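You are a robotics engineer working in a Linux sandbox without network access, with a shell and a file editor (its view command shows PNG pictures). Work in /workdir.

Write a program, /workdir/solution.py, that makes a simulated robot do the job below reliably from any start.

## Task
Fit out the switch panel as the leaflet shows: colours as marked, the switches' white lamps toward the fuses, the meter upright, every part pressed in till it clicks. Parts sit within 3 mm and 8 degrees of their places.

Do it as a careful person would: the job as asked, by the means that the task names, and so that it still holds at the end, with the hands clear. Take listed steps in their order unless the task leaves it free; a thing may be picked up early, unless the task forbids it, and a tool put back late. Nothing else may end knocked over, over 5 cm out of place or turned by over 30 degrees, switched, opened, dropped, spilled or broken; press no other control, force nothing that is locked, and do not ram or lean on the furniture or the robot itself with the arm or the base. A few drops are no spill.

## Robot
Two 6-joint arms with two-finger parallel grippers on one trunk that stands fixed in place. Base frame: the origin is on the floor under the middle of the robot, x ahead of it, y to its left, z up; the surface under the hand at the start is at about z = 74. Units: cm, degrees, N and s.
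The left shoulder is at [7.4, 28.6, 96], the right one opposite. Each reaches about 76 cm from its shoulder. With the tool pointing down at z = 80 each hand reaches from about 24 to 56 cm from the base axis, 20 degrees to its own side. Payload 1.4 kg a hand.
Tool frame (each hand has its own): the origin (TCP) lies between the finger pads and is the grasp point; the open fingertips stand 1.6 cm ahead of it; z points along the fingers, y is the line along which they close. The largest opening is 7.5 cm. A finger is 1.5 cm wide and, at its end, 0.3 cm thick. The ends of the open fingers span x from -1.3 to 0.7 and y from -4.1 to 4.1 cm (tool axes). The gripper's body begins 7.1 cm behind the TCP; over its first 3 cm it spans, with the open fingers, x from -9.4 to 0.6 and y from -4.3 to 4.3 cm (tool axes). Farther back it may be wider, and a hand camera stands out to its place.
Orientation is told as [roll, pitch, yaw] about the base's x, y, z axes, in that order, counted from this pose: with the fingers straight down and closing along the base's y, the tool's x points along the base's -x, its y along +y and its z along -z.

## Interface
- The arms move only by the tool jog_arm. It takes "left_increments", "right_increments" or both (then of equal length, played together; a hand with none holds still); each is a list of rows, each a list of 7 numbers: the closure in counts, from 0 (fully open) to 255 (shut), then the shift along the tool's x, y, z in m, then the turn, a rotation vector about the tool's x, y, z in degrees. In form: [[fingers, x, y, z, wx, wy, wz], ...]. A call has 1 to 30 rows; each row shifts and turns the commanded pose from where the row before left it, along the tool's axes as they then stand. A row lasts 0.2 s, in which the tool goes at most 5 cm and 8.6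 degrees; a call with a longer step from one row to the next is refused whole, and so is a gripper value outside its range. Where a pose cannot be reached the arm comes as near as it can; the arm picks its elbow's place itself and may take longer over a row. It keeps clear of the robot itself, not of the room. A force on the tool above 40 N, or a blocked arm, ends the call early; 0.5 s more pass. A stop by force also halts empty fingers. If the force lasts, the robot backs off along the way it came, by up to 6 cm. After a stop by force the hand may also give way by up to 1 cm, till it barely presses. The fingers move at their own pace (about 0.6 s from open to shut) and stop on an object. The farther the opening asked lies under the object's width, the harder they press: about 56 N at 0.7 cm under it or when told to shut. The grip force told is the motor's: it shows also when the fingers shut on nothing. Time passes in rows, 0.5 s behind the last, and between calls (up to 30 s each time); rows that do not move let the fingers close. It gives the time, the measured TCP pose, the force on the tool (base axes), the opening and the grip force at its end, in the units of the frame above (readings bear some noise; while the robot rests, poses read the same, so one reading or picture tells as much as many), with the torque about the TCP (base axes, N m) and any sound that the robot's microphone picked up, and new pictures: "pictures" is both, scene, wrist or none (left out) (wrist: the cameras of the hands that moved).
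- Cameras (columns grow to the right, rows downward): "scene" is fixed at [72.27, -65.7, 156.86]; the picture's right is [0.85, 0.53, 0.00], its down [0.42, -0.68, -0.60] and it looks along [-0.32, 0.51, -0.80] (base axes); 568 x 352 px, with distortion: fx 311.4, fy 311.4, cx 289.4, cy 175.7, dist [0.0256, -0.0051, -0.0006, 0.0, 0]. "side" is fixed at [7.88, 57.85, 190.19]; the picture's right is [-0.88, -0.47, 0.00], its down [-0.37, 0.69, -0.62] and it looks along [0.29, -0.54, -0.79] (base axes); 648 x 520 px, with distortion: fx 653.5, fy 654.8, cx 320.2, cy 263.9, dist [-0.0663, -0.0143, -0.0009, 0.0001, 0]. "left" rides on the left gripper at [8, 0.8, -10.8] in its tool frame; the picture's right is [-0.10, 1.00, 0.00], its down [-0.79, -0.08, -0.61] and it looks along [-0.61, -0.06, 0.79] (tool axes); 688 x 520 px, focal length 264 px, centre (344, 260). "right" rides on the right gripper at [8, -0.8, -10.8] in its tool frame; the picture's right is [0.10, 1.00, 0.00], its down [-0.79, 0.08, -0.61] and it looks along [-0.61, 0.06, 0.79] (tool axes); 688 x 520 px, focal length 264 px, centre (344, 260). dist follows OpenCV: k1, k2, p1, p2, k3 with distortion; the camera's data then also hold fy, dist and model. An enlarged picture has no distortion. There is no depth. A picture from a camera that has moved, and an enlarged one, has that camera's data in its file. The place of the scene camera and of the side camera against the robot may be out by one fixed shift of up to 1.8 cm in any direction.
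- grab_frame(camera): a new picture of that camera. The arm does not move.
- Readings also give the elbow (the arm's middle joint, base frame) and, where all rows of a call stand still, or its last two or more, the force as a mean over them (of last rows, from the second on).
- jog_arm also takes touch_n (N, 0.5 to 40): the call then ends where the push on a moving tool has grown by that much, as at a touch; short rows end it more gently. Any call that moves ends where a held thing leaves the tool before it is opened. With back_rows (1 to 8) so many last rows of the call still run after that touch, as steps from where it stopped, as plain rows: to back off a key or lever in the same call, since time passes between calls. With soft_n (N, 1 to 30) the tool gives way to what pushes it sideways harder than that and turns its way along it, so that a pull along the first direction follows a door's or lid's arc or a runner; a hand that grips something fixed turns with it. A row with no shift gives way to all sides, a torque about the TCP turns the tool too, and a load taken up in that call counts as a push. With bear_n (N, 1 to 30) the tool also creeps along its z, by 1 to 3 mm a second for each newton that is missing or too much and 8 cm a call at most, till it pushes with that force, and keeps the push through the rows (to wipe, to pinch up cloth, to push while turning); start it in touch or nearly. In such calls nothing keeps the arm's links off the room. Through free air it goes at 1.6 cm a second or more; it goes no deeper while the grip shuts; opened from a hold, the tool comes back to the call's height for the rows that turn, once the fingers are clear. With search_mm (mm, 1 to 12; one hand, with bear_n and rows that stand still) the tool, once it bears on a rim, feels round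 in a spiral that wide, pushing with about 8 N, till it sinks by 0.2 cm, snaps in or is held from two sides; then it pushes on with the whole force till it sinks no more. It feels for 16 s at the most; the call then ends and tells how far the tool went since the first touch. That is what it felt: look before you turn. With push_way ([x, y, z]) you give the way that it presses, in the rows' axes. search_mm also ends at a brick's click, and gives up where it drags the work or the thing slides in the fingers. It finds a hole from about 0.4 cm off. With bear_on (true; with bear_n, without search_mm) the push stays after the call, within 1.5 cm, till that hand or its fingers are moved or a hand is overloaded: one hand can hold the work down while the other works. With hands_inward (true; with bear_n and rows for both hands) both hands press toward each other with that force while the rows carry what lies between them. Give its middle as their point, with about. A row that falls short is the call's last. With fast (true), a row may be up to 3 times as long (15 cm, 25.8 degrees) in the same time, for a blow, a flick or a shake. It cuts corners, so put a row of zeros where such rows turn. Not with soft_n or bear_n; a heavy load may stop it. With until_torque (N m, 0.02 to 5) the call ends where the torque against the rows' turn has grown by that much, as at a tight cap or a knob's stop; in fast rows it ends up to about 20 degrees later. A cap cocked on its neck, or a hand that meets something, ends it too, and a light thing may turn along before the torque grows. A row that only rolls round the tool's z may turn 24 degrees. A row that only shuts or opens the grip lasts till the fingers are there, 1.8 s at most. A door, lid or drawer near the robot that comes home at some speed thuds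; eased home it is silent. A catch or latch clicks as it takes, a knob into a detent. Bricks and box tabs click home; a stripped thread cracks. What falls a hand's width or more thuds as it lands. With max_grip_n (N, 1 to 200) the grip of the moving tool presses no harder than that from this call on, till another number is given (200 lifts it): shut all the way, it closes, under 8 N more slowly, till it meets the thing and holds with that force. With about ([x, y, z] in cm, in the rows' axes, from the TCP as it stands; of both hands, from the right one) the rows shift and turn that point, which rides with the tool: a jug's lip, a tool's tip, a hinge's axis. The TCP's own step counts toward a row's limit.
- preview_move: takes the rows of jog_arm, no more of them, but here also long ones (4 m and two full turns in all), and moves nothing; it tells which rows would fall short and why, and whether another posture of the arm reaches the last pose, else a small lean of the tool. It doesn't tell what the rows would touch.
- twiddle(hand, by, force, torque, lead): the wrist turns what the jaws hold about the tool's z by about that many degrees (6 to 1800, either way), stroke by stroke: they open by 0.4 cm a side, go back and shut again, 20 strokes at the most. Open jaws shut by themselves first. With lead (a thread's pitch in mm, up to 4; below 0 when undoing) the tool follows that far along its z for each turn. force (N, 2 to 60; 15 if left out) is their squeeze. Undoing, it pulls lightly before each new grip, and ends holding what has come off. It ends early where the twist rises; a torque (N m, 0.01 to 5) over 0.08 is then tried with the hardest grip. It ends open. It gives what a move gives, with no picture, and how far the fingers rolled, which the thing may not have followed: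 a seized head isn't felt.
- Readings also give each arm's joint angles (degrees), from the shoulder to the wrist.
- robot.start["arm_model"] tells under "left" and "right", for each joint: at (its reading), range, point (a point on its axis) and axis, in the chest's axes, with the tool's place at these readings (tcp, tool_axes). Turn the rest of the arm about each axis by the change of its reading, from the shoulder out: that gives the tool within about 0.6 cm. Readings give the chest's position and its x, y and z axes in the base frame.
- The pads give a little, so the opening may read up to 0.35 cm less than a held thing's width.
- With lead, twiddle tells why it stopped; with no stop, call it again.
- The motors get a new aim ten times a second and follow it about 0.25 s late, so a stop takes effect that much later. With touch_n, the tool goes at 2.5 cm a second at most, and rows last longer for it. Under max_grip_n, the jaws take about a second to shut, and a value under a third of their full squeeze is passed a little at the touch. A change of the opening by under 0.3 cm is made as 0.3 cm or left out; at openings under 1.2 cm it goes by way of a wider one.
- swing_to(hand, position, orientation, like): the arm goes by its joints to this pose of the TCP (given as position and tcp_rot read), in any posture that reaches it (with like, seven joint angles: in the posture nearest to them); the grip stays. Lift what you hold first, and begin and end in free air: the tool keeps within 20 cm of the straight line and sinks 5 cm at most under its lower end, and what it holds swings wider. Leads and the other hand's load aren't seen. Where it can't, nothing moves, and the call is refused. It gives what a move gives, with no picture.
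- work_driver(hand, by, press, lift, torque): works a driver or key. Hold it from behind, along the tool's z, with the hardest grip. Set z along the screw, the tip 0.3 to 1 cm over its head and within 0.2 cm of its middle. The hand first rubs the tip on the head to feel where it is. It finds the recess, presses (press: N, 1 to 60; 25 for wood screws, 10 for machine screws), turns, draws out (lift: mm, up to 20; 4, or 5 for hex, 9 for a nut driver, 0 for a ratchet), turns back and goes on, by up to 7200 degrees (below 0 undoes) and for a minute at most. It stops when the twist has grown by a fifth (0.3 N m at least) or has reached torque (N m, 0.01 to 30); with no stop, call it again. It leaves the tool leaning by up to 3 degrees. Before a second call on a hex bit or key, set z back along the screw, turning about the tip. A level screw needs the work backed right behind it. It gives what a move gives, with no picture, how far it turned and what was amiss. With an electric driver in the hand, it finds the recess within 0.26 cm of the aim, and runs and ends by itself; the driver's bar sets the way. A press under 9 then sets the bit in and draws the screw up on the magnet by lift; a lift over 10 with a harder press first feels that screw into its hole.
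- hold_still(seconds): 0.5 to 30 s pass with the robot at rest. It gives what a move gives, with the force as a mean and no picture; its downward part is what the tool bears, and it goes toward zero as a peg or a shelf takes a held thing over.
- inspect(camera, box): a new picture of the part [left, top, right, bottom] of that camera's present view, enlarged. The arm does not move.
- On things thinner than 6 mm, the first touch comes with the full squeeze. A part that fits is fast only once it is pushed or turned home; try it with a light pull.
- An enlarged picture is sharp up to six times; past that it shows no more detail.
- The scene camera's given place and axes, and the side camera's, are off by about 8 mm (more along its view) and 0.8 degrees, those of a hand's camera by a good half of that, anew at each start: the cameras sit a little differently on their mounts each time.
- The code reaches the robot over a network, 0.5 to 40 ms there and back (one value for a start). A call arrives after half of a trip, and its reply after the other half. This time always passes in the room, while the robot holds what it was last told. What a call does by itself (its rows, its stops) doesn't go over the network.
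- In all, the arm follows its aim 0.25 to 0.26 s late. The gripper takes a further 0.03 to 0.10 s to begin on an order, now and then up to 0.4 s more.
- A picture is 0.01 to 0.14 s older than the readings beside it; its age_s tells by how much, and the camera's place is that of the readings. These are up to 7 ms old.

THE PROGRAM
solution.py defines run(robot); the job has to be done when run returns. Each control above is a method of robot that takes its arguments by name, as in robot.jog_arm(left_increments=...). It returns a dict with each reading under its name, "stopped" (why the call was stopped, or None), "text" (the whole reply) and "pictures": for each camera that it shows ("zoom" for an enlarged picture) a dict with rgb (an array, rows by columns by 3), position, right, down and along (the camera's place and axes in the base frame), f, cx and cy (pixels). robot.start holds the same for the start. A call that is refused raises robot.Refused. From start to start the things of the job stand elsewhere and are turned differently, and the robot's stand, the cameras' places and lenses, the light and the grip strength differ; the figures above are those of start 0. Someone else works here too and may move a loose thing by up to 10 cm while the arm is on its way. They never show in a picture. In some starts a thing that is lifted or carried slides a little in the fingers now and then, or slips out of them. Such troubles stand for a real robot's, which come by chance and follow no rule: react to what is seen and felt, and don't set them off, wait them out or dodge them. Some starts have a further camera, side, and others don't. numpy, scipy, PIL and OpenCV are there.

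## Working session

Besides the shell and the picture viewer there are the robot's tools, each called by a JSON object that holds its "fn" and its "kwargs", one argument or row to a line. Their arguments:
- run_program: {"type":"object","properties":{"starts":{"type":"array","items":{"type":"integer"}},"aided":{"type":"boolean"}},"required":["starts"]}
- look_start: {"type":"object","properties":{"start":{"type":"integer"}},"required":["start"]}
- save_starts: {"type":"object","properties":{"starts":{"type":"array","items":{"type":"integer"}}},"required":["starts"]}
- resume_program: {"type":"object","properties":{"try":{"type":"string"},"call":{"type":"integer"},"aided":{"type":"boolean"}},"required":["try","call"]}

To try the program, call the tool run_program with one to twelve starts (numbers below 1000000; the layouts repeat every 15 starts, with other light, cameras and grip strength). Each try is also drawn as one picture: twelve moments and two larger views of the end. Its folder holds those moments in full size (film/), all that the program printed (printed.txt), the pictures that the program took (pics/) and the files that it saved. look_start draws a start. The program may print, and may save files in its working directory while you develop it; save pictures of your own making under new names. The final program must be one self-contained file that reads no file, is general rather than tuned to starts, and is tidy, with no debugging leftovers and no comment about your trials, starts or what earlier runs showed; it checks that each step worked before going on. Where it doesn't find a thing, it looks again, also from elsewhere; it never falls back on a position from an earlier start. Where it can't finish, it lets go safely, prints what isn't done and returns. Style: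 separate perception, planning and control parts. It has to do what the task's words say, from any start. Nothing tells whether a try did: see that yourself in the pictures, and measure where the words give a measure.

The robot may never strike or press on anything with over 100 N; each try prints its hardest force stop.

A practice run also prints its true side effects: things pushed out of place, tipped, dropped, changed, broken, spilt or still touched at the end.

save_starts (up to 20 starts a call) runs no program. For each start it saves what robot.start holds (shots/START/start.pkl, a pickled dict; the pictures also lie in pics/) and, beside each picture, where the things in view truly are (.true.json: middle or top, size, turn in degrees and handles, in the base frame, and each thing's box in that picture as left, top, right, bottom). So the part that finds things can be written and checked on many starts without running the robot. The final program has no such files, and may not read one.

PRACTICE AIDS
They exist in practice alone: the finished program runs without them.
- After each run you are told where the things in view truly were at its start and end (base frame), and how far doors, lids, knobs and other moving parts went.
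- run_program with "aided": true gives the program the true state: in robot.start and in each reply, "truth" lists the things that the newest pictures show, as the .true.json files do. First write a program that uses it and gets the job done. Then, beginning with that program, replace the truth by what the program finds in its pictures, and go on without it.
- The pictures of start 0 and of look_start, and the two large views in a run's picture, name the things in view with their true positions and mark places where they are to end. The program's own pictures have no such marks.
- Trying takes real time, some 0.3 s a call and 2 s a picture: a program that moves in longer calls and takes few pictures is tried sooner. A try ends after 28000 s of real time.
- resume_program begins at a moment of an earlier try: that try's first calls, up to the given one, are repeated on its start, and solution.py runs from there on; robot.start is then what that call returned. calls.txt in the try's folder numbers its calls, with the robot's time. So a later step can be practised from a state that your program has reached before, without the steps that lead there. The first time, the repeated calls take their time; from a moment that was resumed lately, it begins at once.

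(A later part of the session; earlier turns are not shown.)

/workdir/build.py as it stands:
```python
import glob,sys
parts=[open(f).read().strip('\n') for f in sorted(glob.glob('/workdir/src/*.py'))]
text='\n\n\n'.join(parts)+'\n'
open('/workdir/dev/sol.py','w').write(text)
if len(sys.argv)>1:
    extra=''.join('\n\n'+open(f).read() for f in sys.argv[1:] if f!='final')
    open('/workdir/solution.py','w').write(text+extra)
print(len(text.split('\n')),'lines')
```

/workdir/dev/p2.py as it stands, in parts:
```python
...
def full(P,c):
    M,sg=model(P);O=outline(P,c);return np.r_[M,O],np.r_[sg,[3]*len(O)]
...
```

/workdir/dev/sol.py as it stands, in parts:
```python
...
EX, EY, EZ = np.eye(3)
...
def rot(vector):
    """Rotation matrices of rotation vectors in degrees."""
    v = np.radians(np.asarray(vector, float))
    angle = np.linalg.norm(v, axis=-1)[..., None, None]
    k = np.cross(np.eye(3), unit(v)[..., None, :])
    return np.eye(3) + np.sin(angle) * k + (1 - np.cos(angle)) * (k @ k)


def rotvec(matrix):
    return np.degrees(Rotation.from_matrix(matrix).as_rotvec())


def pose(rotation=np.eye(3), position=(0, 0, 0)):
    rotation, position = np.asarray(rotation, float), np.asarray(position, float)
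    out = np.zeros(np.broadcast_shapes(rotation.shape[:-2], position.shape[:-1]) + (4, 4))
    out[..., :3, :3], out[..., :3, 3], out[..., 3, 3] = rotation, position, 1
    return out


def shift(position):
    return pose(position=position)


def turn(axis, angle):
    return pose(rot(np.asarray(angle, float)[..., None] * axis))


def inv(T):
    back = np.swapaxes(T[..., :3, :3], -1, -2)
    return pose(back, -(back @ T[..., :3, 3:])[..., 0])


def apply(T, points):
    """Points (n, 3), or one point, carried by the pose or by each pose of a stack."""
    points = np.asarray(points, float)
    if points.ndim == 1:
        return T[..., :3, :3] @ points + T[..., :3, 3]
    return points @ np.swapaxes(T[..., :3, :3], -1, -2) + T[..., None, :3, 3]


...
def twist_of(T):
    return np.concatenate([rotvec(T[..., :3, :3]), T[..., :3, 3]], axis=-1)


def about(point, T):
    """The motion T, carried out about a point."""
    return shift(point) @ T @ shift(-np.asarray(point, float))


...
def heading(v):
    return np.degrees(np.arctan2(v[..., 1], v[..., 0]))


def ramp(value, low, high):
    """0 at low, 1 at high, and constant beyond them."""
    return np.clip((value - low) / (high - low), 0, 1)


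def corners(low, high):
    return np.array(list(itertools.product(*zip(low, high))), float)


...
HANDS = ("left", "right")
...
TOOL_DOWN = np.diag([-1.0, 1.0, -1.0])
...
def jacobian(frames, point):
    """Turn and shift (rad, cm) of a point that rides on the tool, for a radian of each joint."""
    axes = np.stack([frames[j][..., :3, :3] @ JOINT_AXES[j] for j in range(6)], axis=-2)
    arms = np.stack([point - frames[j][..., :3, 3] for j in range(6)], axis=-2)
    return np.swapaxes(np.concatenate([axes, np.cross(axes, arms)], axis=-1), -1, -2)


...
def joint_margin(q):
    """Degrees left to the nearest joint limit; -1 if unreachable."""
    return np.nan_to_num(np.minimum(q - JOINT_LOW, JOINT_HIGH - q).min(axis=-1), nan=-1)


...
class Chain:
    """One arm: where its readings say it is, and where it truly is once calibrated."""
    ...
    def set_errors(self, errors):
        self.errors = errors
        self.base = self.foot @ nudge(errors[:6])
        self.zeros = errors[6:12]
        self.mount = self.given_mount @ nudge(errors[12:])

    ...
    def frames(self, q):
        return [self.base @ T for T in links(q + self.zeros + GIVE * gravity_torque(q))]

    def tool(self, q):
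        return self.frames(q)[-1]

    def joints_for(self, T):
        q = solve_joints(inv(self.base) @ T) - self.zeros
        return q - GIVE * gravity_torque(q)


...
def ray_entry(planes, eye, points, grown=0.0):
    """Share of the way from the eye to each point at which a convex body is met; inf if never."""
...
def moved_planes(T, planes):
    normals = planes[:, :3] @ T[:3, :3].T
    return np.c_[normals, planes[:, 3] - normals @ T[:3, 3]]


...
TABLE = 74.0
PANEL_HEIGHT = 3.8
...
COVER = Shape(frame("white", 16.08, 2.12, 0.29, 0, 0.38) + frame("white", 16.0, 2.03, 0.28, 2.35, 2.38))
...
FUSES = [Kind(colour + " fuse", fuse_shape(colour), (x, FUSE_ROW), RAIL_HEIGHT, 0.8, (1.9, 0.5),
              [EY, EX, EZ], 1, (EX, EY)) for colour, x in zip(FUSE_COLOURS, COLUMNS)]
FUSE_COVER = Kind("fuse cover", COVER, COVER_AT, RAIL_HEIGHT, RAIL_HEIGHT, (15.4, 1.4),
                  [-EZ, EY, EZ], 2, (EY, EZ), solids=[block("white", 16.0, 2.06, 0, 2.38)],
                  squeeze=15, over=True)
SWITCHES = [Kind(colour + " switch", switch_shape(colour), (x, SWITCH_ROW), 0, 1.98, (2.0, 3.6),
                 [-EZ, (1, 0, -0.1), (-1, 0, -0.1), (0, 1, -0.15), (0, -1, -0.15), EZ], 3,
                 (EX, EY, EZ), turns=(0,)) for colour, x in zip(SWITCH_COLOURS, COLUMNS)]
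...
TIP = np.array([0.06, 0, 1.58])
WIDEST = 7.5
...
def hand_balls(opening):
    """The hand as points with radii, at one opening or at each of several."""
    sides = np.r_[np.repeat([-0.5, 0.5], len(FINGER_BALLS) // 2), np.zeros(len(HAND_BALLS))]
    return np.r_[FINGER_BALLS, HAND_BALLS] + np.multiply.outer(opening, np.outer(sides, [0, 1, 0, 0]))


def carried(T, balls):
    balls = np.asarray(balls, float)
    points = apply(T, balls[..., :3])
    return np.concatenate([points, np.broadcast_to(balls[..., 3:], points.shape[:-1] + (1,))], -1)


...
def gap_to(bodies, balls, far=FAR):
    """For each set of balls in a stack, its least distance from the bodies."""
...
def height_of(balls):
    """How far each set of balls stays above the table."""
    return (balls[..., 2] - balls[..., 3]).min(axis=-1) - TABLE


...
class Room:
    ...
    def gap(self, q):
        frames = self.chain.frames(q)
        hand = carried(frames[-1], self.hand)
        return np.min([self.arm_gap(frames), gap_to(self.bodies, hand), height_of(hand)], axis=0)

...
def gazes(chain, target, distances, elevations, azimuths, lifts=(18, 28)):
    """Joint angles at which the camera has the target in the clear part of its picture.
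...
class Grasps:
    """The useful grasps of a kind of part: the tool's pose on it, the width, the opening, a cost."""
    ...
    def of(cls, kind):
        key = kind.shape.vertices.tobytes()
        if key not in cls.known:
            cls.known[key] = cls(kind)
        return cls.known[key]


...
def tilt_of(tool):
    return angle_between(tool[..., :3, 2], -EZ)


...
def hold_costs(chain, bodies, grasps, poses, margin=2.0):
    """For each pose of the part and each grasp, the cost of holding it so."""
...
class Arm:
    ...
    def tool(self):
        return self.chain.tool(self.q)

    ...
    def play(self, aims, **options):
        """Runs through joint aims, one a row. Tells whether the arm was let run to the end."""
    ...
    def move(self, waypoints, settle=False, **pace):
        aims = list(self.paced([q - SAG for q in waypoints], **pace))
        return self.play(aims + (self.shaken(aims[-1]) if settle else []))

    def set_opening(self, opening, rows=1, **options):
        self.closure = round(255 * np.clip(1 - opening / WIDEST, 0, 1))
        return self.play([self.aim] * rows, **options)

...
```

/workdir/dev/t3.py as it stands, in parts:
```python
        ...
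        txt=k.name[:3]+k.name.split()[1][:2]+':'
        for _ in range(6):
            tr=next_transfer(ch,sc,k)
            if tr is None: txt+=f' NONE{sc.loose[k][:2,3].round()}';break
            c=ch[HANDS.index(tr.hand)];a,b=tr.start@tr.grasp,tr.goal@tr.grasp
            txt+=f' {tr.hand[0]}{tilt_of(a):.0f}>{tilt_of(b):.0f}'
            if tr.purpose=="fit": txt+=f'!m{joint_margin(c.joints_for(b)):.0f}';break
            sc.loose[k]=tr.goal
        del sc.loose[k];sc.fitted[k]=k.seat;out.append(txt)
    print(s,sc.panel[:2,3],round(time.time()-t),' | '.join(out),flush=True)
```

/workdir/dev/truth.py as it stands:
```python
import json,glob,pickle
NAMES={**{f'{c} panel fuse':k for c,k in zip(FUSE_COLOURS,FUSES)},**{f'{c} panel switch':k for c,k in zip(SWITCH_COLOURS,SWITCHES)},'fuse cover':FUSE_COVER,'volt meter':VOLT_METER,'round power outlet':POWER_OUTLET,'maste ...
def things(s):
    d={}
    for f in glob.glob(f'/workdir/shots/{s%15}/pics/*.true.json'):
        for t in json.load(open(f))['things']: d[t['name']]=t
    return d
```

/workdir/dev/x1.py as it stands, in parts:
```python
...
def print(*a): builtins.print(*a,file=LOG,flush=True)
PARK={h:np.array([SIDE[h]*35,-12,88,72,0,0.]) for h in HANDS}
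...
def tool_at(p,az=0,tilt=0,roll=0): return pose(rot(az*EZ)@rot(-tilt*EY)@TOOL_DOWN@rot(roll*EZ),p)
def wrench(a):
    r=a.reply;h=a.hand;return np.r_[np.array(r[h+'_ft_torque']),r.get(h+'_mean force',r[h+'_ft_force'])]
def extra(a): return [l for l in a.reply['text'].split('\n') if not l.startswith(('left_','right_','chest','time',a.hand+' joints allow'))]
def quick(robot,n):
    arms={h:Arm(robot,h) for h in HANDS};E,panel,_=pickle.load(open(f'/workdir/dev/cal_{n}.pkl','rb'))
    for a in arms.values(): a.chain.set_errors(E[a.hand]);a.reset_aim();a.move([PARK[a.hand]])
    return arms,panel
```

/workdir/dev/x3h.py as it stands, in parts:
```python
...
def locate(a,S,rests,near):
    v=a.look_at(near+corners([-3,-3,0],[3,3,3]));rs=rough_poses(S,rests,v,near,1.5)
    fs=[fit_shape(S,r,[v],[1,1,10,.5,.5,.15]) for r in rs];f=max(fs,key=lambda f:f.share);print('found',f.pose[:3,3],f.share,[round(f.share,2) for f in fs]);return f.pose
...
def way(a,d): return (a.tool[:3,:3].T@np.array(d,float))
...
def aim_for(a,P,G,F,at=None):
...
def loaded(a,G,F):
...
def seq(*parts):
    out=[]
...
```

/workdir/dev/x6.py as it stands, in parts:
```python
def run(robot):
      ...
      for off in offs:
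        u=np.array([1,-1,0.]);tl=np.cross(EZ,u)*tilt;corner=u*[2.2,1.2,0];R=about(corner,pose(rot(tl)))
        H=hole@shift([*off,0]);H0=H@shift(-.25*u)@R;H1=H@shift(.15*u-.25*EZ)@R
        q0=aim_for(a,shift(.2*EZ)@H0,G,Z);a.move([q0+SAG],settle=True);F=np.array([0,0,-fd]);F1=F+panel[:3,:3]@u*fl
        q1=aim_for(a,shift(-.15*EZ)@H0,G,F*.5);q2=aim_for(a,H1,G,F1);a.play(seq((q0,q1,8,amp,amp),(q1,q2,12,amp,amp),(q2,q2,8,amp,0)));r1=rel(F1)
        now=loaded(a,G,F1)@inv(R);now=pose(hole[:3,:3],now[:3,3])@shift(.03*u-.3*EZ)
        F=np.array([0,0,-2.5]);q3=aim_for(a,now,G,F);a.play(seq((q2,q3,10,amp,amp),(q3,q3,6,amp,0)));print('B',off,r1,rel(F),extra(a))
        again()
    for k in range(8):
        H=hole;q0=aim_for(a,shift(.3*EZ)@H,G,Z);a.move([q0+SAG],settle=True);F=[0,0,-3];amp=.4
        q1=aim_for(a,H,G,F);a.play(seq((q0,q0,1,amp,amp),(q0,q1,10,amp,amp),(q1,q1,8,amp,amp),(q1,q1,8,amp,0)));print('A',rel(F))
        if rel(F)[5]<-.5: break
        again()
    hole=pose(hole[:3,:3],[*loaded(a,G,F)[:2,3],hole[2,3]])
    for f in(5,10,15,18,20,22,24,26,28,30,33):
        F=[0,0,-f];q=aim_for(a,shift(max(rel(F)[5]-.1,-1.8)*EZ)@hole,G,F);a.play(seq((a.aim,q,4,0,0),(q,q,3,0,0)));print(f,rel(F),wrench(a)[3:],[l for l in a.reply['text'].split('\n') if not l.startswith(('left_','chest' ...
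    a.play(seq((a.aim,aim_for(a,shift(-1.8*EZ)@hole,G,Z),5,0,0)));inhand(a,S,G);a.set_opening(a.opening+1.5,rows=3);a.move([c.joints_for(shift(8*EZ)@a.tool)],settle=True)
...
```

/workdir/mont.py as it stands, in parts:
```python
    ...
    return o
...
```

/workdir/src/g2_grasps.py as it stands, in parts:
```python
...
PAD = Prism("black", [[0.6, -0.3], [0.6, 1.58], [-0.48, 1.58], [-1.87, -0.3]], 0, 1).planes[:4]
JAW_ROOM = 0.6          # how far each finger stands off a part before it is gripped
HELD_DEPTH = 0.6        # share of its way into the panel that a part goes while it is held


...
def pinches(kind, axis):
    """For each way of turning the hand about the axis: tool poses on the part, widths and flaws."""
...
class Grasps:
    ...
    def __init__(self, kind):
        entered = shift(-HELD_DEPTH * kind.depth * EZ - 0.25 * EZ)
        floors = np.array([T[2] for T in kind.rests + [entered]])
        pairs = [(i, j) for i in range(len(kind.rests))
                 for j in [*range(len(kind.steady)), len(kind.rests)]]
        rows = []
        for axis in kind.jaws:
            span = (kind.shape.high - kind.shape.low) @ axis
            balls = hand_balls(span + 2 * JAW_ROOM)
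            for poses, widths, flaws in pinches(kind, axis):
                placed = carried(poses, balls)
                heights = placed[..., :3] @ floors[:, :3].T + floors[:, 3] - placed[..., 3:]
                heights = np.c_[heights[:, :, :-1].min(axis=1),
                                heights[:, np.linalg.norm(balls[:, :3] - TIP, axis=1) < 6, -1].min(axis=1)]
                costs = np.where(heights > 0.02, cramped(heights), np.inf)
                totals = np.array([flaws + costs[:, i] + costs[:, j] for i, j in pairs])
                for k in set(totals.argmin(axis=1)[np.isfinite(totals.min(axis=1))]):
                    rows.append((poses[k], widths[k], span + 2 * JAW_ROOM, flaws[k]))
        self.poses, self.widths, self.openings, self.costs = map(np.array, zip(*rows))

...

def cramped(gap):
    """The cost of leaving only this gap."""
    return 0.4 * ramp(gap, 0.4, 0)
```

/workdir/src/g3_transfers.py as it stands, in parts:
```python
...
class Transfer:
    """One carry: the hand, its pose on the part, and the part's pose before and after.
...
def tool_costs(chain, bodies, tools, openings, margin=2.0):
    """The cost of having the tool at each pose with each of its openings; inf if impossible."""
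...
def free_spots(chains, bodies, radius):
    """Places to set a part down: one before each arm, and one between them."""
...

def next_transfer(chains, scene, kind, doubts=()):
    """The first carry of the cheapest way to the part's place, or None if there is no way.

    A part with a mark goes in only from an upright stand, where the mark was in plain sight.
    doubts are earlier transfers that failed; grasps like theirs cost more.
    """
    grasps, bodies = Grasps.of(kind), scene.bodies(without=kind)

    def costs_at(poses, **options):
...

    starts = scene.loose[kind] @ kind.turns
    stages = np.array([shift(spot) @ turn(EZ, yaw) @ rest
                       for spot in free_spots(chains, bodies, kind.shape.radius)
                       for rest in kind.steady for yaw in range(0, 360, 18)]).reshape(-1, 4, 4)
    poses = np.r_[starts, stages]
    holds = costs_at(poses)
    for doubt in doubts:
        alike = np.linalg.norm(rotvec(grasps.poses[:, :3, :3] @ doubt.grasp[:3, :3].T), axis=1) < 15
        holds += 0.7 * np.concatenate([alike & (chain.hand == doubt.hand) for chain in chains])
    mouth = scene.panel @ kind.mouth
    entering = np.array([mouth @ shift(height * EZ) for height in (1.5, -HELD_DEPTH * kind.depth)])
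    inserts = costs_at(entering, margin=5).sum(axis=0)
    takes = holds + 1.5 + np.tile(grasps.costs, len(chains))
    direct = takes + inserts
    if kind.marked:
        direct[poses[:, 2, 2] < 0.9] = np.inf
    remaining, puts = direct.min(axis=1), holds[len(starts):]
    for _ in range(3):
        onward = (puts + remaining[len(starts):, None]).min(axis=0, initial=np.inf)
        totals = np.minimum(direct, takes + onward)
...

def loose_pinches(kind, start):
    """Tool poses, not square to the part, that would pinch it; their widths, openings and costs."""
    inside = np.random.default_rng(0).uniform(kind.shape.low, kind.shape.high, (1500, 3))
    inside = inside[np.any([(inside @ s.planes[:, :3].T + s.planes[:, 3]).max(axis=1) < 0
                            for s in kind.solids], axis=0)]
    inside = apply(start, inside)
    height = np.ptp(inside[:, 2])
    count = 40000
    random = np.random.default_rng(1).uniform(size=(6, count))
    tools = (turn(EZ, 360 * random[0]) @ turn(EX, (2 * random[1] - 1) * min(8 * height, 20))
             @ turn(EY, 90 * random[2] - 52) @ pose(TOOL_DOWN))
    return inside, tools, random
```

```bash
cd /workdir && python3 - <<'E'
s=open('src/g2_grasps.py').read()
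s=s.replace('''HELD_DEPTH = 0.6        # share of its way into the panel that a part goes while it is held
''','''HELD = turn(EX, -3) @ shift(-0.75 * EZ)     # a part's pose in its hole by the time it is let go
''')
i=s.index('        entered = shift(');j=s.index('        self.poses, self.widths')
s=s[:i]+'''        floors = np.array([T[2] for T in kind.rests + [shift(PANEL_HEIGHT * EZ) @ kind.mouth @ HELD,
                                                      shift(-0.25 * EZ) @ HELD]])
        pairs = [(i, j) for i in range(len(kind.rests)) for j in [*range(len(kind.steady)), -1]]
        rows = []
        for axis in kind.jaws:
            opening = (kind.shape.high - kind.shape.low) @ axis + 2 * JAW_ROOM
            balls = hand_balls(opening)
            for poses, widths, flaws in pinches(kind, axis):
                placed = carried(poses, balls)
                heights = placed[..., :3] @ floors[:, :3].T + floors[:, 3] - placed[..., 3:]
                heights[:, np.linalg.norm(balls[:, :3] - TIP, axis=1) > 6, -1] = np.inf
                heights = heights.min(axis=1)
                costs = np.where(heights > 0.02, cramped(heights), np.inf)
                costs[:, -1] += costs[:, -2]
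                totals = np.array([flaws + costs[:, i] + costs[:, j] for i, j in pairs])
                for k in set(totals.argmin(axis=1)[np.isfinite(totals.min(axis=1))]):
                    rows.append((poses[k], widths[k], opening, flaws[k]))
'''+s[j:]
s=s.replace('''def cramped(gap):
    """The cost of leaving only this gap."""
    return 0.4 * ramp(gap, 0.4, 0)
''','''def cramped(gap):
    """The cost of leaving only this gap."""
    return 0.4 * ramp(gap, 0.4, 0)


def askew_pinches(kind, start, reachable):
    """Like Grasps, but at random angles to a lying part: enough to fetch it from a bad place."""
    random = np.random.default_rng(0)
    inside = random.uniform(kind.shape.low, kind.shape.high, (1200, 3))
    speck = np.prod(kind.shape.high - kind.shape.low) / len(inside)
    inside = apply(start, inside[np.any([(inside @ solid.planes[:, :3].T + solid.planes[:, 3]).max(axis=1) < 0
                                         for solid in kind.solids], axis=0)])
    cant = np.interp(np.ptp(inside[:, 2]), [0.5, 2.4], [3, 18])
    yaws, cants, leans = random.uniform([0, -cant, -54], [360, cant, 38], (60000, 3)).T
    tools = (shift(random.choice(inside, len(yaws))) @ turn(EZ, yaws) @ turn(EX, cants) @ turn(EY, -leans)
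             @ pose(TOOL_DOWN) @ shift(0.6 * EZ - TIP))
    across = np.abs(tools[:, :3, 1] @ start[:3, :3])
    spans = (kind.shape.high - kind.shape.low)[across.argmax(axis=1)]
    skews = np.degrees(np.arccos(across.max(axis=1)))
    kept = np.nonzero((spans < 5.5) & (skews < 38) & reachable(tools))[0][:4000]
    tools, spans, skews = tools[kept], spans[kept], skews[kept]

    def between(grown):
        local = apply(inv(tools), inside)
        covered = (local[..., ::2] @ PAD[:3, :2].T + PAD[:3, 3]).max(axis=-1) < grown
        return (covered, np.where(covered, local[..., 1], 9).min(axis=1),
                np.where(covered, local[..., 1], -9).max(axis=1))

    _, low, high = between(0.4)
    openings = np.clip(high - low + 2 * JAW_ROOM, 0, WIDEST)
    tools = tools @ shift(np.outer(low + high, EY) / 2)
    lowest = height_of(carried(tools, hand_balls(openings)))
    tools = shift(np.outer(np.maximum(0.08 - lowest, 0), EZ)) @ tools
    covered, low, high = between(-0.08)
    areas = covered.sum(axis=1) * speck / spans
    middles = covered @ inside / np.maximum(covered.sum(axis=1), 1)[:, None]
    offs = np.linalg.norm((middles - apply(start, kind.shape.centre))[:, :2], axis=1) / kind.shape.radius
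    costs = 1.5 * ramp(np.sqrt(areas), 0.9, 0.3) + 2 * (skews / 38) ** 2 + 1.5 * offs
    good = (areas > 0.15) & (high - low > 0.75 * spans) & (high - low < openings - JAW_ROOM)
    return tools[good], spans[good], openings[good], costs[good]
''')
open('src/g2_grasps.py','w').write(s)

s=open('src/g3_transfers.py').read()
s=s.replace("entering = np.array([mouth @ shift(height * EZ) for height in (1.5, -HELD_DEPTH * kind.depth)])\n    inserts = costs_at(entering, margin=5).sum(axis=0)","inserts = costs_at(mouth @ np.array([shift(1.5 * EZ), HELD]), margin=5).sum(axis=0)")
s=s[:s.index('def loose_pinches')]+'''def fetching_transfer(chains, scene, kind, doubts=()):
    """A carry that only brings the part to a free spot, or None."""
    start, bodies = scene.loose[kind], scene.bodies(without=kind)
    centre = apply(start, kind.shape.centre) * [1, 1, 0] + TABLE * EZ
    moves = np.array([shift(spot) @ turn(EZ, yaw) @ shift(-centre) for yaw in range(0, 360, 20)
                      for spot in free_spots(chains, bodies, kind.shape.radius + 1)]).reshape(-1, 4, 4)
    best, lowest = None, np.inf
    for chain in chains:
        tools, widths, openings, costs = askew_pinches(
            kind, start, lambda tools: joint_margin(chain.joints_for(tools)) > 1)
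        costs = costs + tool_costs(chain, bodies, tools, np.c_[openings, widths], margin=1)
        for doubt in doubts:
            costs += likeness_cost(doubt, chain, inv(start) @ tools)
        for k in np.argsort(costs)[:5]:
            totals = costs[k] + tool_costs(chain, bodies, moves @ tools[k], np.full(len(moves), openings[k]))
            if totals.min(initial=np.inf) < lowest:
                lowest = totals.min()
                best = Transfer("fetch", chain.hand, inv(start) @ tools[k], widths[k], openings[k],
                                start, moves[totals.argmin()] @ start)
    return best
'''
s=s.replace('''        alike = np.linalg.norm(rotvec(grasps.poses[:, :3, :3] @ doubt.grasp[:3, :3].T), axis=1) < 15
        holds += 0.7 * np.concatenate([alike & (chain.hand == doubt.hand) for chain in chains])
''','''        holds += np.concatenate([likeness_cost(doubt, chain, grasps.poses) for chain in chains])
''').replace('''def next_transfer(''','''def likeness_cost(doubt, chain, grasps):
    """An extra cost for grasps like that of a transfer that failed."""
    alike = np.einsum("gij,ij->g", grasps[:, :3, :3], doubt.grasp[:3, :3]) > 2.93
    return 0.7 * alike * (chain.hand == doubt.hand)


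def next_transfer(''')
open('src/g3_transfers.py','w').write(s)
s=open('dev/t3.py').read()
s=s.replace("tr=next_transfer(ch,sc,k)\n","tr=next_transfer(ch,sc,k) or fetching_transfer(ch,sc,k)\n").replace("            if tr.purpose==","""            if tr.purpose=='fetch': txt+=f'F{sc.loose[k][:2,3].round()}sk{np.degrees(np.arccos(np.abs(tr.grasp[:3,1]).max())):.0f}m{joint_margin(c.joints_for(a)):.0f}'\n            if tr.purpose==""").replace("out.append(txt)","out+=[txt] if 'F' in txt or 'NONE' in txt or 'maske' in txt else []")
open('dev/t3.py','w').write(s)
E
python3 build.py; cd dev; (OMP_NUM_THREADS=1 python3 t3.py 0 1 2 3 4 5 6 7 > /tmp/a.txt & OMP_NUM_THREADS=1 python3 t3.py 8 9 10 11 12 13 14 > /tmp/b.txt; wait; cat /tmp/a.txt /tmp/b.txt)
```

```text
1390 lines
0 [ 48.5 -10. ] 37 fusco: l19>19F[66. 18.]sk18m10 l42>42!m25 | maske: r10>10F[ 53. -34.]sk15m41 r37>72!m14
1 [ 48.5 -10. ] 16 maske: r37>72!m14
2 [ 48.5 -15. ] 21 blufu: NONE[ 66. -18.] | fusco: r39>39F[63.  1.]sk16m13 r18>18!m29 | gresw: r25>25F[ 64. -12.]sk19m10 r6>6 l42>42 r0>0!m29 | maske: r28>28 l37>72!m28
3 [ 48.5 -10. ] 17 yelfu: r20>20F[ 64. -34.]sk17m7 r33>57!m54 | maske: r29>29 l37>72!m31
4 [53.5  5. ] 20 blufu: NONE[ 75. -28.] | yelfu: NONE[ 71. -21.] | fusco: l41>41F[70. 16.]sk20m4 l30>30!m17 | maske: r35>35 r37>72!m42
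5 [48.5 10. ] 20 yelfu: NONE[ 76. -15.] | fusco: l21>21F[60. 44.]sk12m26 l12>12!m28 | maske: r35>35 r37>72!m37
6 [ 48.5 -15. ] 18 blufu: r28>28F[ 65. -45.]sk14m3 r33>57!m52 | yelfu: NONE[ 69. -55.] | maske: r37>72!m8
7 [48.5 -5. ] 18 redfu: NONE[58. -1.] | blufu: NONE[ 66. -14.] | fusco: l9>9F[60. 30.]sk10m28 r36>36!m30 | maske: r2>2 r37>72!m22
8 [ 48.5 -15. ] 39 orafu: NONE[ 66. -17.] | fusco: l21>21F[62. 12.]sk18m25 l0>0 r18>18!m29 | maske: r37>72!m8
9 [ 48.5 -15. ] 16 orafu: NONE[ 66. -15.] | redsw: NONE[75.  4.] | maske: r13>13F[ 53. -49.]sk13m37 r37>72!m8
10 [ 48.5 -15. ] 18 orafu: NONE[ 77. -39.] | blufu: r9>9F[ 61. -23.]sk14m12 r21>69!m33 | maske: r2>2 l37>72!m28
11 [ 48.5 -10. ] 18 maske: r37>72!m14
12 [48.5  0. ] 18 orafu: NONE[ 74. -24.] | maske: r25>25F[58. -6.]sk16m24 l2>2 l37>72!m36
13 [ 48.5 -15. ] 19 orafu: r29>29F[ 64. -19.]sk36m7 r21>69!m43 | maske: r36>36F[ 67. -42.]sk18m24 l2>2 l37>72!m28
14 [48.5 -5. ] 16 redfu: r22>22F[60. -8.]sk36m3 r33>57!m53 | maske: r37>72!m22
```

```bash
cd /workdir && cat > dev/x7.py <<'E'
def tip_low(R):
    pts=corners([-.48,-.28,1.58],[.6,.28,1.58]);z=(pts@R.T)[:,2];w=np.exp(-(z-z.min())/.05);return w@pts/w.sum()
def drag(a,S,rest,near,top,lean,roll,f,L=6):
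    c=a.chain;near=np.array([*near,74.]);az=heading(near-c.base[:3,3]);d=-np.array([np.cos(np.radians(az)),np.sin(np.radians(az)),0])
    T=tool_at(near+[0,0,7],az,35);a.set_opening(7.5);a.move([c.joints_for(shift(8*EZ)@T),c.joints_for(T)],settle=True)
    P=locate(a,S,rest,near);p=apply(P,S.centre)*[1,1,0]+(74+top)*EZ
    if S.radius<2: p=apply(P,[0,0,1.3])*[1,1,0]+(74+top)*EZ
    R=tool_at([0,0,0],az,lean,roll)[:3,:3];G=inv(pose(R,-R@tip_low(R)));a.set_opening(0)
    a.move([c.joints_for(shift(p+6*EZ)@inv(G)),c.joints_for(shift(p+.4*EZ)@inv(G))],settle=True,step=2);print('q',a.q)
    F=np.array([0,0,-f]);q1=aim_for(a,shift(p),G,F*.5);q2=aim_for(a,shift(p),G,F);a.play(seq((a.aim,q1,8,.5,.5),(q1,q2,4,.5,0)));print('on',loaded(a,G,F)[:3,3]-p)
    for k in range(1,3):
        q3=aim_for(a,shift(p+d*L*k/2),G,F+d*f*.5);a.play(seq((a.aim,q3,12,0,0)));print('end',loaded(a,G,F)[:3,3]-p,wrench(a)[3:],extra(a))
    q4=aim_for(a,loaded(a,G,F),G,[0,0,0]);a.play(seq((a.aim,q4,5,0,0)));a.move([c.joints_for(shift(8*EZ)@a.tool)])
def run(robot):
    arms,panel=quick(robot,0);a=arms['right']
    drag(a,FUSES[1].shape,FUSES[1].steady,[66.6,-45.4],.5,50,80,3,5)
    a.move([PARK['right']]);a=arms['left']
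    drag(a,SWITCHES[2].shape,SWITCHES[2].steady,[49.9,25.4],2.25,40,0,3,5)
    drag(a,COVER,FUSE_COVER.steady[:1],[65.6,18.2],2.4,40,0,3,4)
    a.move([PARK['left']])
E
python3 build.py dev/x1.py dev/x3h.py dev/x7.py
```

```text
1390 lines
```

{"fn": "run_program", "kwargs": {
  "starts": [0]
}}

```text
start 0: the program crashed; ended at 7 s after 5 calls; force stops 0; side effects: none; picture: runs/018_start0/film.png
truly, at the start (base frame, cm): yellow panel switch middle [40.3, 19.5, 75.2], turned -166.0 degrees; orange panel fuse middle [60.8, -14.7, 74.2], turned 112.0 degrees; blue panel switch middle [34.3, -2.0, 75.2], turned 66.0 degrees; red panel fuse middle [66.6, -45.4, 74.2], turned 127.0 degrees; green panel switch middle [49.9, 25.4, 75.2], turned 95.0 degrees; blue panel fuse middle [47.5, -31.6, 74.2], turned 180.0 degrees; red panel switch middle [63.3, 0.7, 75.2], turned -47.0 degrees; yellow panel fuse middle [29.2, -27.2, 74.2], turned -131.0 degrees; volt meter middle [36.2, -38.8, 75.4], turned 109.0 degrees; round power outlet middle [46.8, -46.1, 75.5], turned -113.0 degrees; master key middle [53.5, -32.0, 74.9], turned -1.0 degrees; fuse cover middle [65.6, 18.2, 75.2], turned -97.0 degrees; switch panel middle [48.5, -10.0, 76.4], turned -90.0 degrees; fuse block middle [57.5, -36.2, 74.8], turned -90.0 degrees
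truly, at the end (base frame, cm): yellow panel switch middle [40.3, 19.5, 75.2], turned -166.0 degrees; orange panel fuse middle [60.8, -14.7, 74.2], turned 112.0 degrees; blue panel switch middle [34.3, -2.0, 75.2], turned 66.0 degrees; red panel fuse middle [66.6, -45.4, 74.2], turned 127.0 degrees; green panel switch middle [49.9, 25.4, 75.2], turned 95.0 degrees; blue panel fuse middle [47.5, -31.6, 74.2], turned 180.0 degrees; red panel switch middle [63.3, 0.7, 75.2], turned -47.0 degrees; yellow panel fuse middle [29.2, -27.2, 74.2], turned -131.0 degrees; volt meter middle [36.2, -38.8, 75.4], turned 109.0 degrees; round power outlet middle [46.8, -46.1, 75.5], turned -113.0 degrees; master key middle [53.5, -32.0, 74.9], turned -1.0 degrees; fuse cover middle [65.6, 18.2, 75.2], turned -97.0 degrees
  r = _umath_linalg.det(a, signature=signature)
Traceback (most recent call last):
  File "solution.py", line 1507, in run
    drag(a,FUSES[1].shape,FUSES[1].steady,[66.6,-45.4],.5,50,80,3,5)
    ~~~~^^^^^^^^^^^^^^^^^^^^^^^^^^^^^^^^^^^^^^^^^^^^^^^^^^^^^^^^^^^^
  File "solution.py", line 1496, in drag
    T=tool_at(near+[0,0,7],az,35);a.set_opening(7.5);a.move([c.joints_for(shift(8*EZ)@T),c.joints_for(T)],settle=True)
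                                                     ~~~~~~^^^^^^^^^^^^^^^^^^^^^^^^^^^^^^^^^^^^^^^^^^^^^^^^^^^^^^^^^^^
  File "solution.py", line 1363, in move
    aims = list(self.paced([q - SAG for q in waypoints], **pace))
                ~~~~~~~~~~^^^^^^^^^^^^^^^^^^^^^^^^^^^^^^^^^^^^^^
  File "solution.py", line 1350, in paced
    moves = twist_of(inv(poses[:-1]) @ poses[1:])
  File "solution.py", line 75, in twist_of
    return np.concatenate([rotvec(T[..., :3, :3]), T[..., :3, 3]], axis=-1)
                           ~~~~~~^^^^^^^^^^^^^^^^
  File "solution.py", line 37, in rotvec
    return np.degrees(Rotation.from_matrix(matrix).as_rotvec())
                      ~~~~~~~~~~~~~~~~~~~~^^^^^^^^
  File "scipy/spatial/transform/_rotation.pyx", line 1159, in scipy.spatial.transform._rotation.Rotation.from_matrix
numpy.linalg.LinAlgError: SVD did not converge
```

```bash
cd /workdir && cat $(ls -d runs/* | tail -1)/log.txt | cut -c1-300
```

```text
(no output)
```

```bash
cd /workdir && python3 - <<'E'
s=open('dev/x7.py').read()
s=s.replace("T=tool_at(near+[0,0,7],az,35);a.set_opening(7.5);a.move([c.joints_for(shift(8*EZ)@T),c.joints_for(T)],settle=True)","q=gazes(c,near,[28],[60],[180+az]);q=q[np.argmin(np.abs(q[:,5]))];a.set_opening(7.5);a.move([q],settle=True)")
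s=s.replace("R=tool_at([0,0,0],az,lean,roll)[:3,:3];G=inv(pose(R,-R@tip_low(R)));a.set_opening(0)","""a.set_opening(0)
    for lean in range(10,66,3):
        R=tool_at([0,0,0],az,lean,roll)[:3,:3];G=inv(pose(R,-R@tip_low(R)))
        if min(joint_margin(c.joints_for(shift(p+h*EZ)@inv(G))) for h in(0,6))>8: break
    print('lean',lean)""")
open('dev/x7.py','w').write(s)
E
python3 build.py dev/x1.py dev/x3h.py dev/x7.py
```

```text
1390 lines
```

{"fn": "run_program", "kwargs": {
  "starts": [0]
}}

```text
start 0: the program ran to its end; ended at 88 s after 37 calls; force stops 0; side effects: none; picture: runs/019_start0/film.png
truly, at the start (base frame, cm): yellow panel switch middle [40.3, 19.5, 75.2], turned -166.0 degrees; orange panel fuse middle [60.8, -14.7, 74.2], turned 112.0 degrees; blue panel switch middle [34.3, -2.0, 75.2], turned 66.0 degrees; red panel fuse middle [66.6, -45.4, 74.2], turned 127.0 degrees; green panel switch middle [49.9, 25.4, 75.2], turned 95.0 degrees; blue panel fuse middle [47.5, -31.6, 74.2], turned 180.0 degrees; red panel switch middle [63.3, 0.7, 75.2], turned -47.0 degrees; yellow panel fuse middle [29.2, -27.2, 74.2], turned -131.0 degrees; volt meter middle [36.2, -38.8, 75.4], turned 109.0 degrees; round power outlet middle [46.8, -46.1, 75.5], turned -113.0 degrees; master key middle [53.5, -32.0, 74.9], turned -1.0 degrees; fuse cover middle [65.6, 18.2, 75.2], turned -97.0 degrees; switch panel middle [48.5, -10.0, 76.4], turned -90.0 degrees; fuse block middle [57.5, -36.2, 74.8], turned -90.0 degrees
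truly, at the end (base frame, cm): yellow panel switch middle [40.3, 19.5, 75.2], turned -166.0 degrees; orange panel fuse middle [60.8, -14.7, 74.2], turned 112.0 degrees; blue panel switch middle [34.3, -2.0, 75.2], turned 66.0 degrees; red panel fuse middle [62.4, -44.0, 74.2], turned 127.0 degrees; green panel switch middle [45.2, 25.8, 75.2], turned 95.0 degrees; blue panel fuse middle [47.5, -31.6, 74.2], turned 180.0 degrees; red panel switch middle [63.3, 0.7, 75.2], turned -47.0 degrees; yellow panel fuse middle [29.2, -27.2, 74.2], turned -131.0 degrees; volt meter middle [36.2, -38.8, 75.4], turned 109.0 degrees; round power outlet middle [46.8, -46.1, 75.5], turned -113.0 degrees; master key middle [53.5, -32.0, 74.9], turned -1.0 degrees; fuse cover middle [63.9, 18.5, 75.1], turned -97.0 degrees
```

```bash
cd /workdir && cat $(ls -d runs/* | tail -1)/log.txt | cut -c1-300
```

```text
found [ 65.17 -45.8   74.18] 0.8770491803278688 [np.float64(0.88), np.float64(0.52), np.float64(0.17), np.float64(0.28)]
lean 28
q [-18.61  71.38  46.29  32.9   -1.    74.8 ]
on [-0.12 -0.08 -0.05]
end [-2.1   0.65 -0.16] [0.7 0.1 3.3] []
end [-4.54  1.26 -0.09] [ 4.3 -0.6  3.6] []
found [48.8  27.43 74.78] 0.7709923664122137 [np.float64(0.77), np.float64(0.77), np.float64(0.19), np.float64(0.3)]
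lean 10
q [-6.08 46.01 84.6  35.4   0.49 -0.1 ]
on [ 0.1  -0.02  0.13]
end [-2.07  0.18  0.11] [ 5.1 -0.6  4.3] []
end [-4.7   0.44  0.12] [ 5.6 -0.6  4.3] []
found [65.1  18.65 74.02] 0.7112299465240641 [np.float64(0.71), np.float64(0.71), np.float64(0.4), np.float64(0.4)]
lean 31
q [-11.15  66.1   48.29  29.98   0.91  -0.3 ]
on [-0.25 -0.02 -0.07]
end [-1.92  0.28  0.1 ] [ 5.2 -1.1  4.1] []
end [-5.71  0.99 -2.24] [ 7.8 -1.  -2.2] []
```

```bash
cd /workdir
cat > src/g4_touches.py <<'E'
# =============================================================================================
# Planning: pressing and dragging with the shut fingers
# =============================================================================================

STIFFNESS = np.radians([80, 80, 80, 10, 10, 10.0])       # N m a degree, of each joint's motor


class Touch:
    """A hand, the point that its fingertips touch, the tool's pose from there, and a way to go."""

    def __init__(self, hand, point, stance, way=np.zeros(3)):
        self.hand, self.point, self.stance, self.way = hand, point, stance, way


def stances(count, steepest):
    """Random poses of the shut hand, with the lowest point of its fingertips at the origin."""
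    yaws, leans, rolls = np.random.default_rng(0).uniform(0, [360, steepest, 360], (count, 3)).T
    R = (turn(EZ, yaws) @ turn(EY, leans) @ turn(EZ, rolls) @ pose(TOOL_DOWN))[:, :3, :3]
    tips = corners([-0.48, -0.28, 1.58], [0.6, 0.28, 1.58])
    weights = np.exp(-(R[:, 2] @ (tips - TIP).T) / 0.06)
    return pose(R) @ shift(-weights @ tips / weights.sum(axis=1, keepdims=True))


def torques(chain, q, point, force):
    """The joints' torques for a force with which the tool pushes at a point."""
    return np.asarray(force, float) @ jacobian(chain.frames(q), point)[..., 3:, :] / 100


def top_of(kind, T):
    """Where a finger from above meets the part, over the middle of its main body."""
    middle = apply(T, kind.solids[0].vertices.mean(axis=0))
    share = min(ray_entry(moved_planes(T, solid.planes), middle + 10 * EZ, middle[None])[0]
                for solid in kind.solids)
    return middle + 10 * (1 - share) * EZ


def pressing_touch(chains, bodies, point, travel):
    """The way to press down on a point that bends the arm least, or None."""
    best, lowest = None, np.inf
    for chain in chains:
        choices = stances(6000, 45)
        q = chain.joints_for(shift(point) @ choices)
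        bends = np.abs(torques(chain, q, point, -EZ) / STIFFNESS).max(axis=1)
        kept = np.argsort(np.where(joint_margin(q) > 4, bends, np.inf))[:400]
        costs = 12 * bends[kept] + sum(
            tool_costs(chain, bodies, shift(point + height * EZ) @ choices[kept], np.zeros(len(kept)), 4)
            for height in (1, -travel)) / 2
        if np.nanmin(np.r_[costs, np.inf]) < lowest:
            lowest, best = np.nanmin(costs), Touch(chain.hand, point, choices[kept[np.nanargmin(costs)]])
    return best


def dragging_touch(chains, scene, kind):
    """A way to drag a part by its top toward where it can be gripped, or None."""
    start, bodies, grasps = scene.loose[kind], scene.bodies(without=kind), Grasps.of(kind)
    point, feet = top_of(kind, start), np.array([chain.base[:3, 3] for chain in chains])
    ways = np.array([[0, 0, 0]] + [length * rot(angle * EZ) @ EX for length in (3, 6, 10, 14, 19)
                                   for angle in range(0, 360, 15)])
    rim = np.c_[apply(start, kind.corners), np.zeros(len(kind.corners))]
    gaps = gap_to(bodies, carried(shift(np.linspace(0, ways, 20)), rim))
    distances = np.linalg.norm((point + ways)[:, None, :2] - feet[:, :2], axis=2).min(axis=1)
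    kept = np.all(gaps >= np.minimum(0.8, gaps[0] - 0.05), axis=0) & (distances < distances[0] + 1)
    ways, distances = ways[kept], distances[kept]
    ends = shift(ways)[:, None] @ about(point, turn(EZ, np.array([-10, 10]))) @ start
    holds = np.min([hold_costs(chain, bodies, grasps, ends.reshape(-1, 4, 4)) + grasps.costs
                    for chain in chains], axis=(0, 2)).reshape(len(ways), -1)
    costs = np.minimum(holds, 5).mean(axis=1) + 0.08 * distances + 0.03 * np.linalg.norm(ways, axis=1)
    choices, options = stances(12000, 66), []
    for chain in chains:
        first = tool_costs(chain, bodies, shift(point) @ choices, np.zeros(len(choices)), margin=1)
        usable = np.argsort(first)[:min(np.isfinite(first).sum(), 600)]
        options.append((chain, choices[usable[::len(usable) // 150 + 1]]))
    for k in np.argsort(costs):
        if costs[k] > costs[0] - 0.1:
            break
        path = shift(point + np.linspace(0, ways[k], int(np.linalg.norm(ways[k]) / 2) + 2))
        found = []
        for chain, usable in options:
            tools = (path[:, None] @ usable).reshape(-1, 4, 4)
            worst = tool_costs(chain, bodies, tools, np.zeros(len(tools)), margin=1)
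            found += zip(worst.reshape(len(path), -1).max(axis=0), [chain.hand] * len(usable), usable)
        cost, hand, stance = min(found, key=lambda option: option[0], default=(np.inf, None, None))
        if np.isfinite(cost):
            return Touch(hand, point, stance, ways[k])
    return None
E
python3 - <<'E'
s=open('dev/t3.py').read()
s=s.replace("tr=next_transfer(ch,sc,k) or fetching_transfer(ch,sc,k)\n","""tr=next_transfer(ch,sc,k) or (None if k in FUSES else fetching_transfer(ch,sc,k))
            if tr is None:
                d=dragging_touch(ch,sc,k)
                if d is not None:
                    txt+=f' DRAG{d.hand[0]}{d.point[:2].round()}+{d.way[:2].round()}l{tilt_of(d.stance):.0f}m{joint_margin(ch[HANDS.index(d.hand)].joints_for(shift(d.point)@d.stance)):.0f}';sc.loose[k]=shift(d.way)@sc.loose[k];continue
""").replace("'F' in txt or 'NONE' in txt or 'maske' in txt","'DRAG' in txt or 'NONE' in txt").replace("range(6)","range(8)")
s=s.replace("        del sc.loose[k];","""        p=top_of(k,sc.panel@k.seat)+.8*EZ;pr=pressing_touch(ch,sc.bodies(k),p,.8)
        if pr is None: out.append('NOPRESS '+k.name)
        else: c=ch[HANDS.index(pr.hand)];B.append(f'{pr.hand[0]}{tilt_of(pr.stance):.0f}:{14/np.abs(torques(c,c.joints_for(shift(p)@pr.stance),p,-EZ)/STIFFNESS).max():.0f}')
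        del sc.loose[k];""").replace("out=[];","out=[];B=[];").replace("' | '.join(out),","' | '.join(out),'\\n    ',*B,")
open('dev/t3.py','w').write(s)
E
python3 build.py; cd dev; python3 - <<'E'
from dv import *
st=pickle.load(open('/workdir/shots/0/start.pkl','rb'));c=Chain(st,'right');c.set_errors(pickle.load(open('cal_0.pkl','rb'))[0]['right'])
q=np.array([15.5,52.2,64.1,61.1,-8.9,-75.7]);p=apply(c.tool(q),[0,0,3.4]);d=torques(c,q,p,-33*EZ)/STIFFNESS;print(d,twist_of(inv(c.tool(q))@c.tool(q+d)))
E
(OMP_NUM_THREADS=1 python3 t3.py 0 1 2 3 4 5 6 7 > /tmp/a.txt & OMP_NUM_THREADS=1 python3 t3.py 8 9 10 11 12 13 14 > /tmp/b.txt; wait; cat /tmp/a.txt /tmp/b.txt)
```

```text
1477 lines
[ 0.04 10.67  5.74 -0.66 -1.6  -0.13] [-15.14   2.53   2.68   2.9    6.17   9.63]
0 [ 48.5 -10. ] 38  
     l13:37 r10:38 r6:40 r7:41 r9:39 l5:41 r5:42 r3:44 r3:46 r4:43 r2:50 r3:48
1 [ 48.5 -10. ] 16  
     l13:37 r10:38 r6:40 r7:41 r9:39 l5:41 r5:42 r3:44 r3:46 r4:43 r2:50 r3:48
2 [ 48.5 -15. ] 21 blufu: DRAGr[ 67. -18.]+[-10.  -3.]l37m14 r15>15 r33>57!m52 
     r9:38 r6:40 r7:41 r4:42 r7:41 r5:43 r3:45 r3:47 r2:48 r4:44 r2:51 r2:50
3 [ 48.5 -10. ] 18 yelfu: DRAGr[ 64. -32.]+[-1.  3.]l17m27 NONE[ 63. -31.] 
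     l13:37 r10:38 r6:40 r7:41 r9:39 l5:41 r5:42 r3:44 r3:46 r4:43 r2:50 r3:48
4 [53.5  5. ] 22 blufu: DRAGr[ 75. -29.]+[-19.   0.]l49m25 r9>9 r33>57!m40 | yelfu: DRAGr[ 70. -20.]+[-18.  -5.]l33m25 r33>57!m53 
     l10:38 l11:37 l15:36 l16:35 l14:37 l3:43 l6:42 l6:40 l8:39 r21:36 r6:40 r10:38
5 [48.5 10. ] 23 yelfu: DRAGr[ 78. -15.]+[-18.  -5.]l61m25 r18>18 r33>57!m49 
     l4:43 l5:42 l6:41 l7:40 l5:42 l3:50 l3:48 l3:47 l4:45 l12:38 r6:41 l4:43
6 [ 48.5 -15. ] 21 blufu: DRAGr[ 65. -44.]+[-2.  2.]l25m29 NONE[ 63. -43.] | yelfu: DRAGr[ 69. -56.]+[-19.   0.]l45m23 r12>12 r33>57!m48 
     r9:38 r6:40 r7:41 r4:42 r7:41 r5:43 r3:45 r3:47 r2:48 r4:44 r2:51 r2:50
7 [48.5 -5. ] 23 redfu: DRAGr[58.  0.]+[ -0. -19.]l25m25 r3>3 r33>57!m53 | blufu: DRAGr[ 65. -13.]+[-6. -2.]l26m26 r27>27 r33>57!m56 
     l10:39 l13:37 r10:38 r8:39 r16:37 l5:43 l5:41 r6:42 r3:44 r3:42 r3:48 r3:46
8 [ 48.5 -15. ] 40 orafu: DRAGr[ 67. -18.]+[-9. -5.]l28m24 r18>18 r33>57!m57 
     r9:38 r6:40 r7:41 r4:42 r7:41 r5:43 r3:45 r3:47 r2:48 r4:44 r2:51 r2:50
9 [ 48.5 -15. ] 17 orafu: DRAGr[ 67. -15.]+[-10.  -3.]l41m18 r15>15 r33>57!m57 | redsw: NONE[75.  4.] 
     r9:38 r6:40 r7:41 r4:42 r7:41 r5:43 r3:45 r3:47 r2:48 r4:44 r2:51 r2:50
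10 [ 48.5 -15. ] 19 orafu: DRAGr[ 77. -38.]+[-6.  0.]l54m18 DRAGr[ 71. -38.]+[-9.  5.]l34m26 NONE[ 62. -34.] | blufu: DRAGr[ 62. -24.]+[-3. -5.]l13m25 r6>6 r33>57!m52 
     r9:38 r6:40 r7:41 r4:42 r7:41 r5:43 r3:45 r3:47 r2:48 r4:44 r2:51 r2:50
11 [ 48.5 -10. ] 20  
     l13:37 r10:38 r6:40 r7:41 r9:39 l5:41 r5:42 r3:44 r3:46 r4:43 r2:50 r3:48
12 [48.5  0. ] 20 orafu: DRAGr[ 75. -23.]+[-12.  -7.]l46m24 r33>33 r33>57!m45 
     l6:41 l7:39 l9:38 r11:37 l8:38 l4:46 l5:44 l4:42 r6:41 r7:40 r3:46 r3:44
13 [ 48.5 -15. ] 21 orafu: DRAGr[ 64. -20.]+[-5. -3.]l20m27 r24>24 r33>57!m57 
     r9:38 r6:40 r7:41 r4:42 r7:41 r5:43 r3:45 r3:47 r2:48 r4:44 r2:51 r2:50
14 [48.5 -5. ] 19 redfu: DRAGr[61. -9.]+[ -3. -10.]l21m31 r21>21 r33>57!m53 
     l10:39 l13:37 r10:38 r8:39 r16:37 l5:43 l5:41 r6:42 r3:44 r3:42 r3:48 r3:46
```

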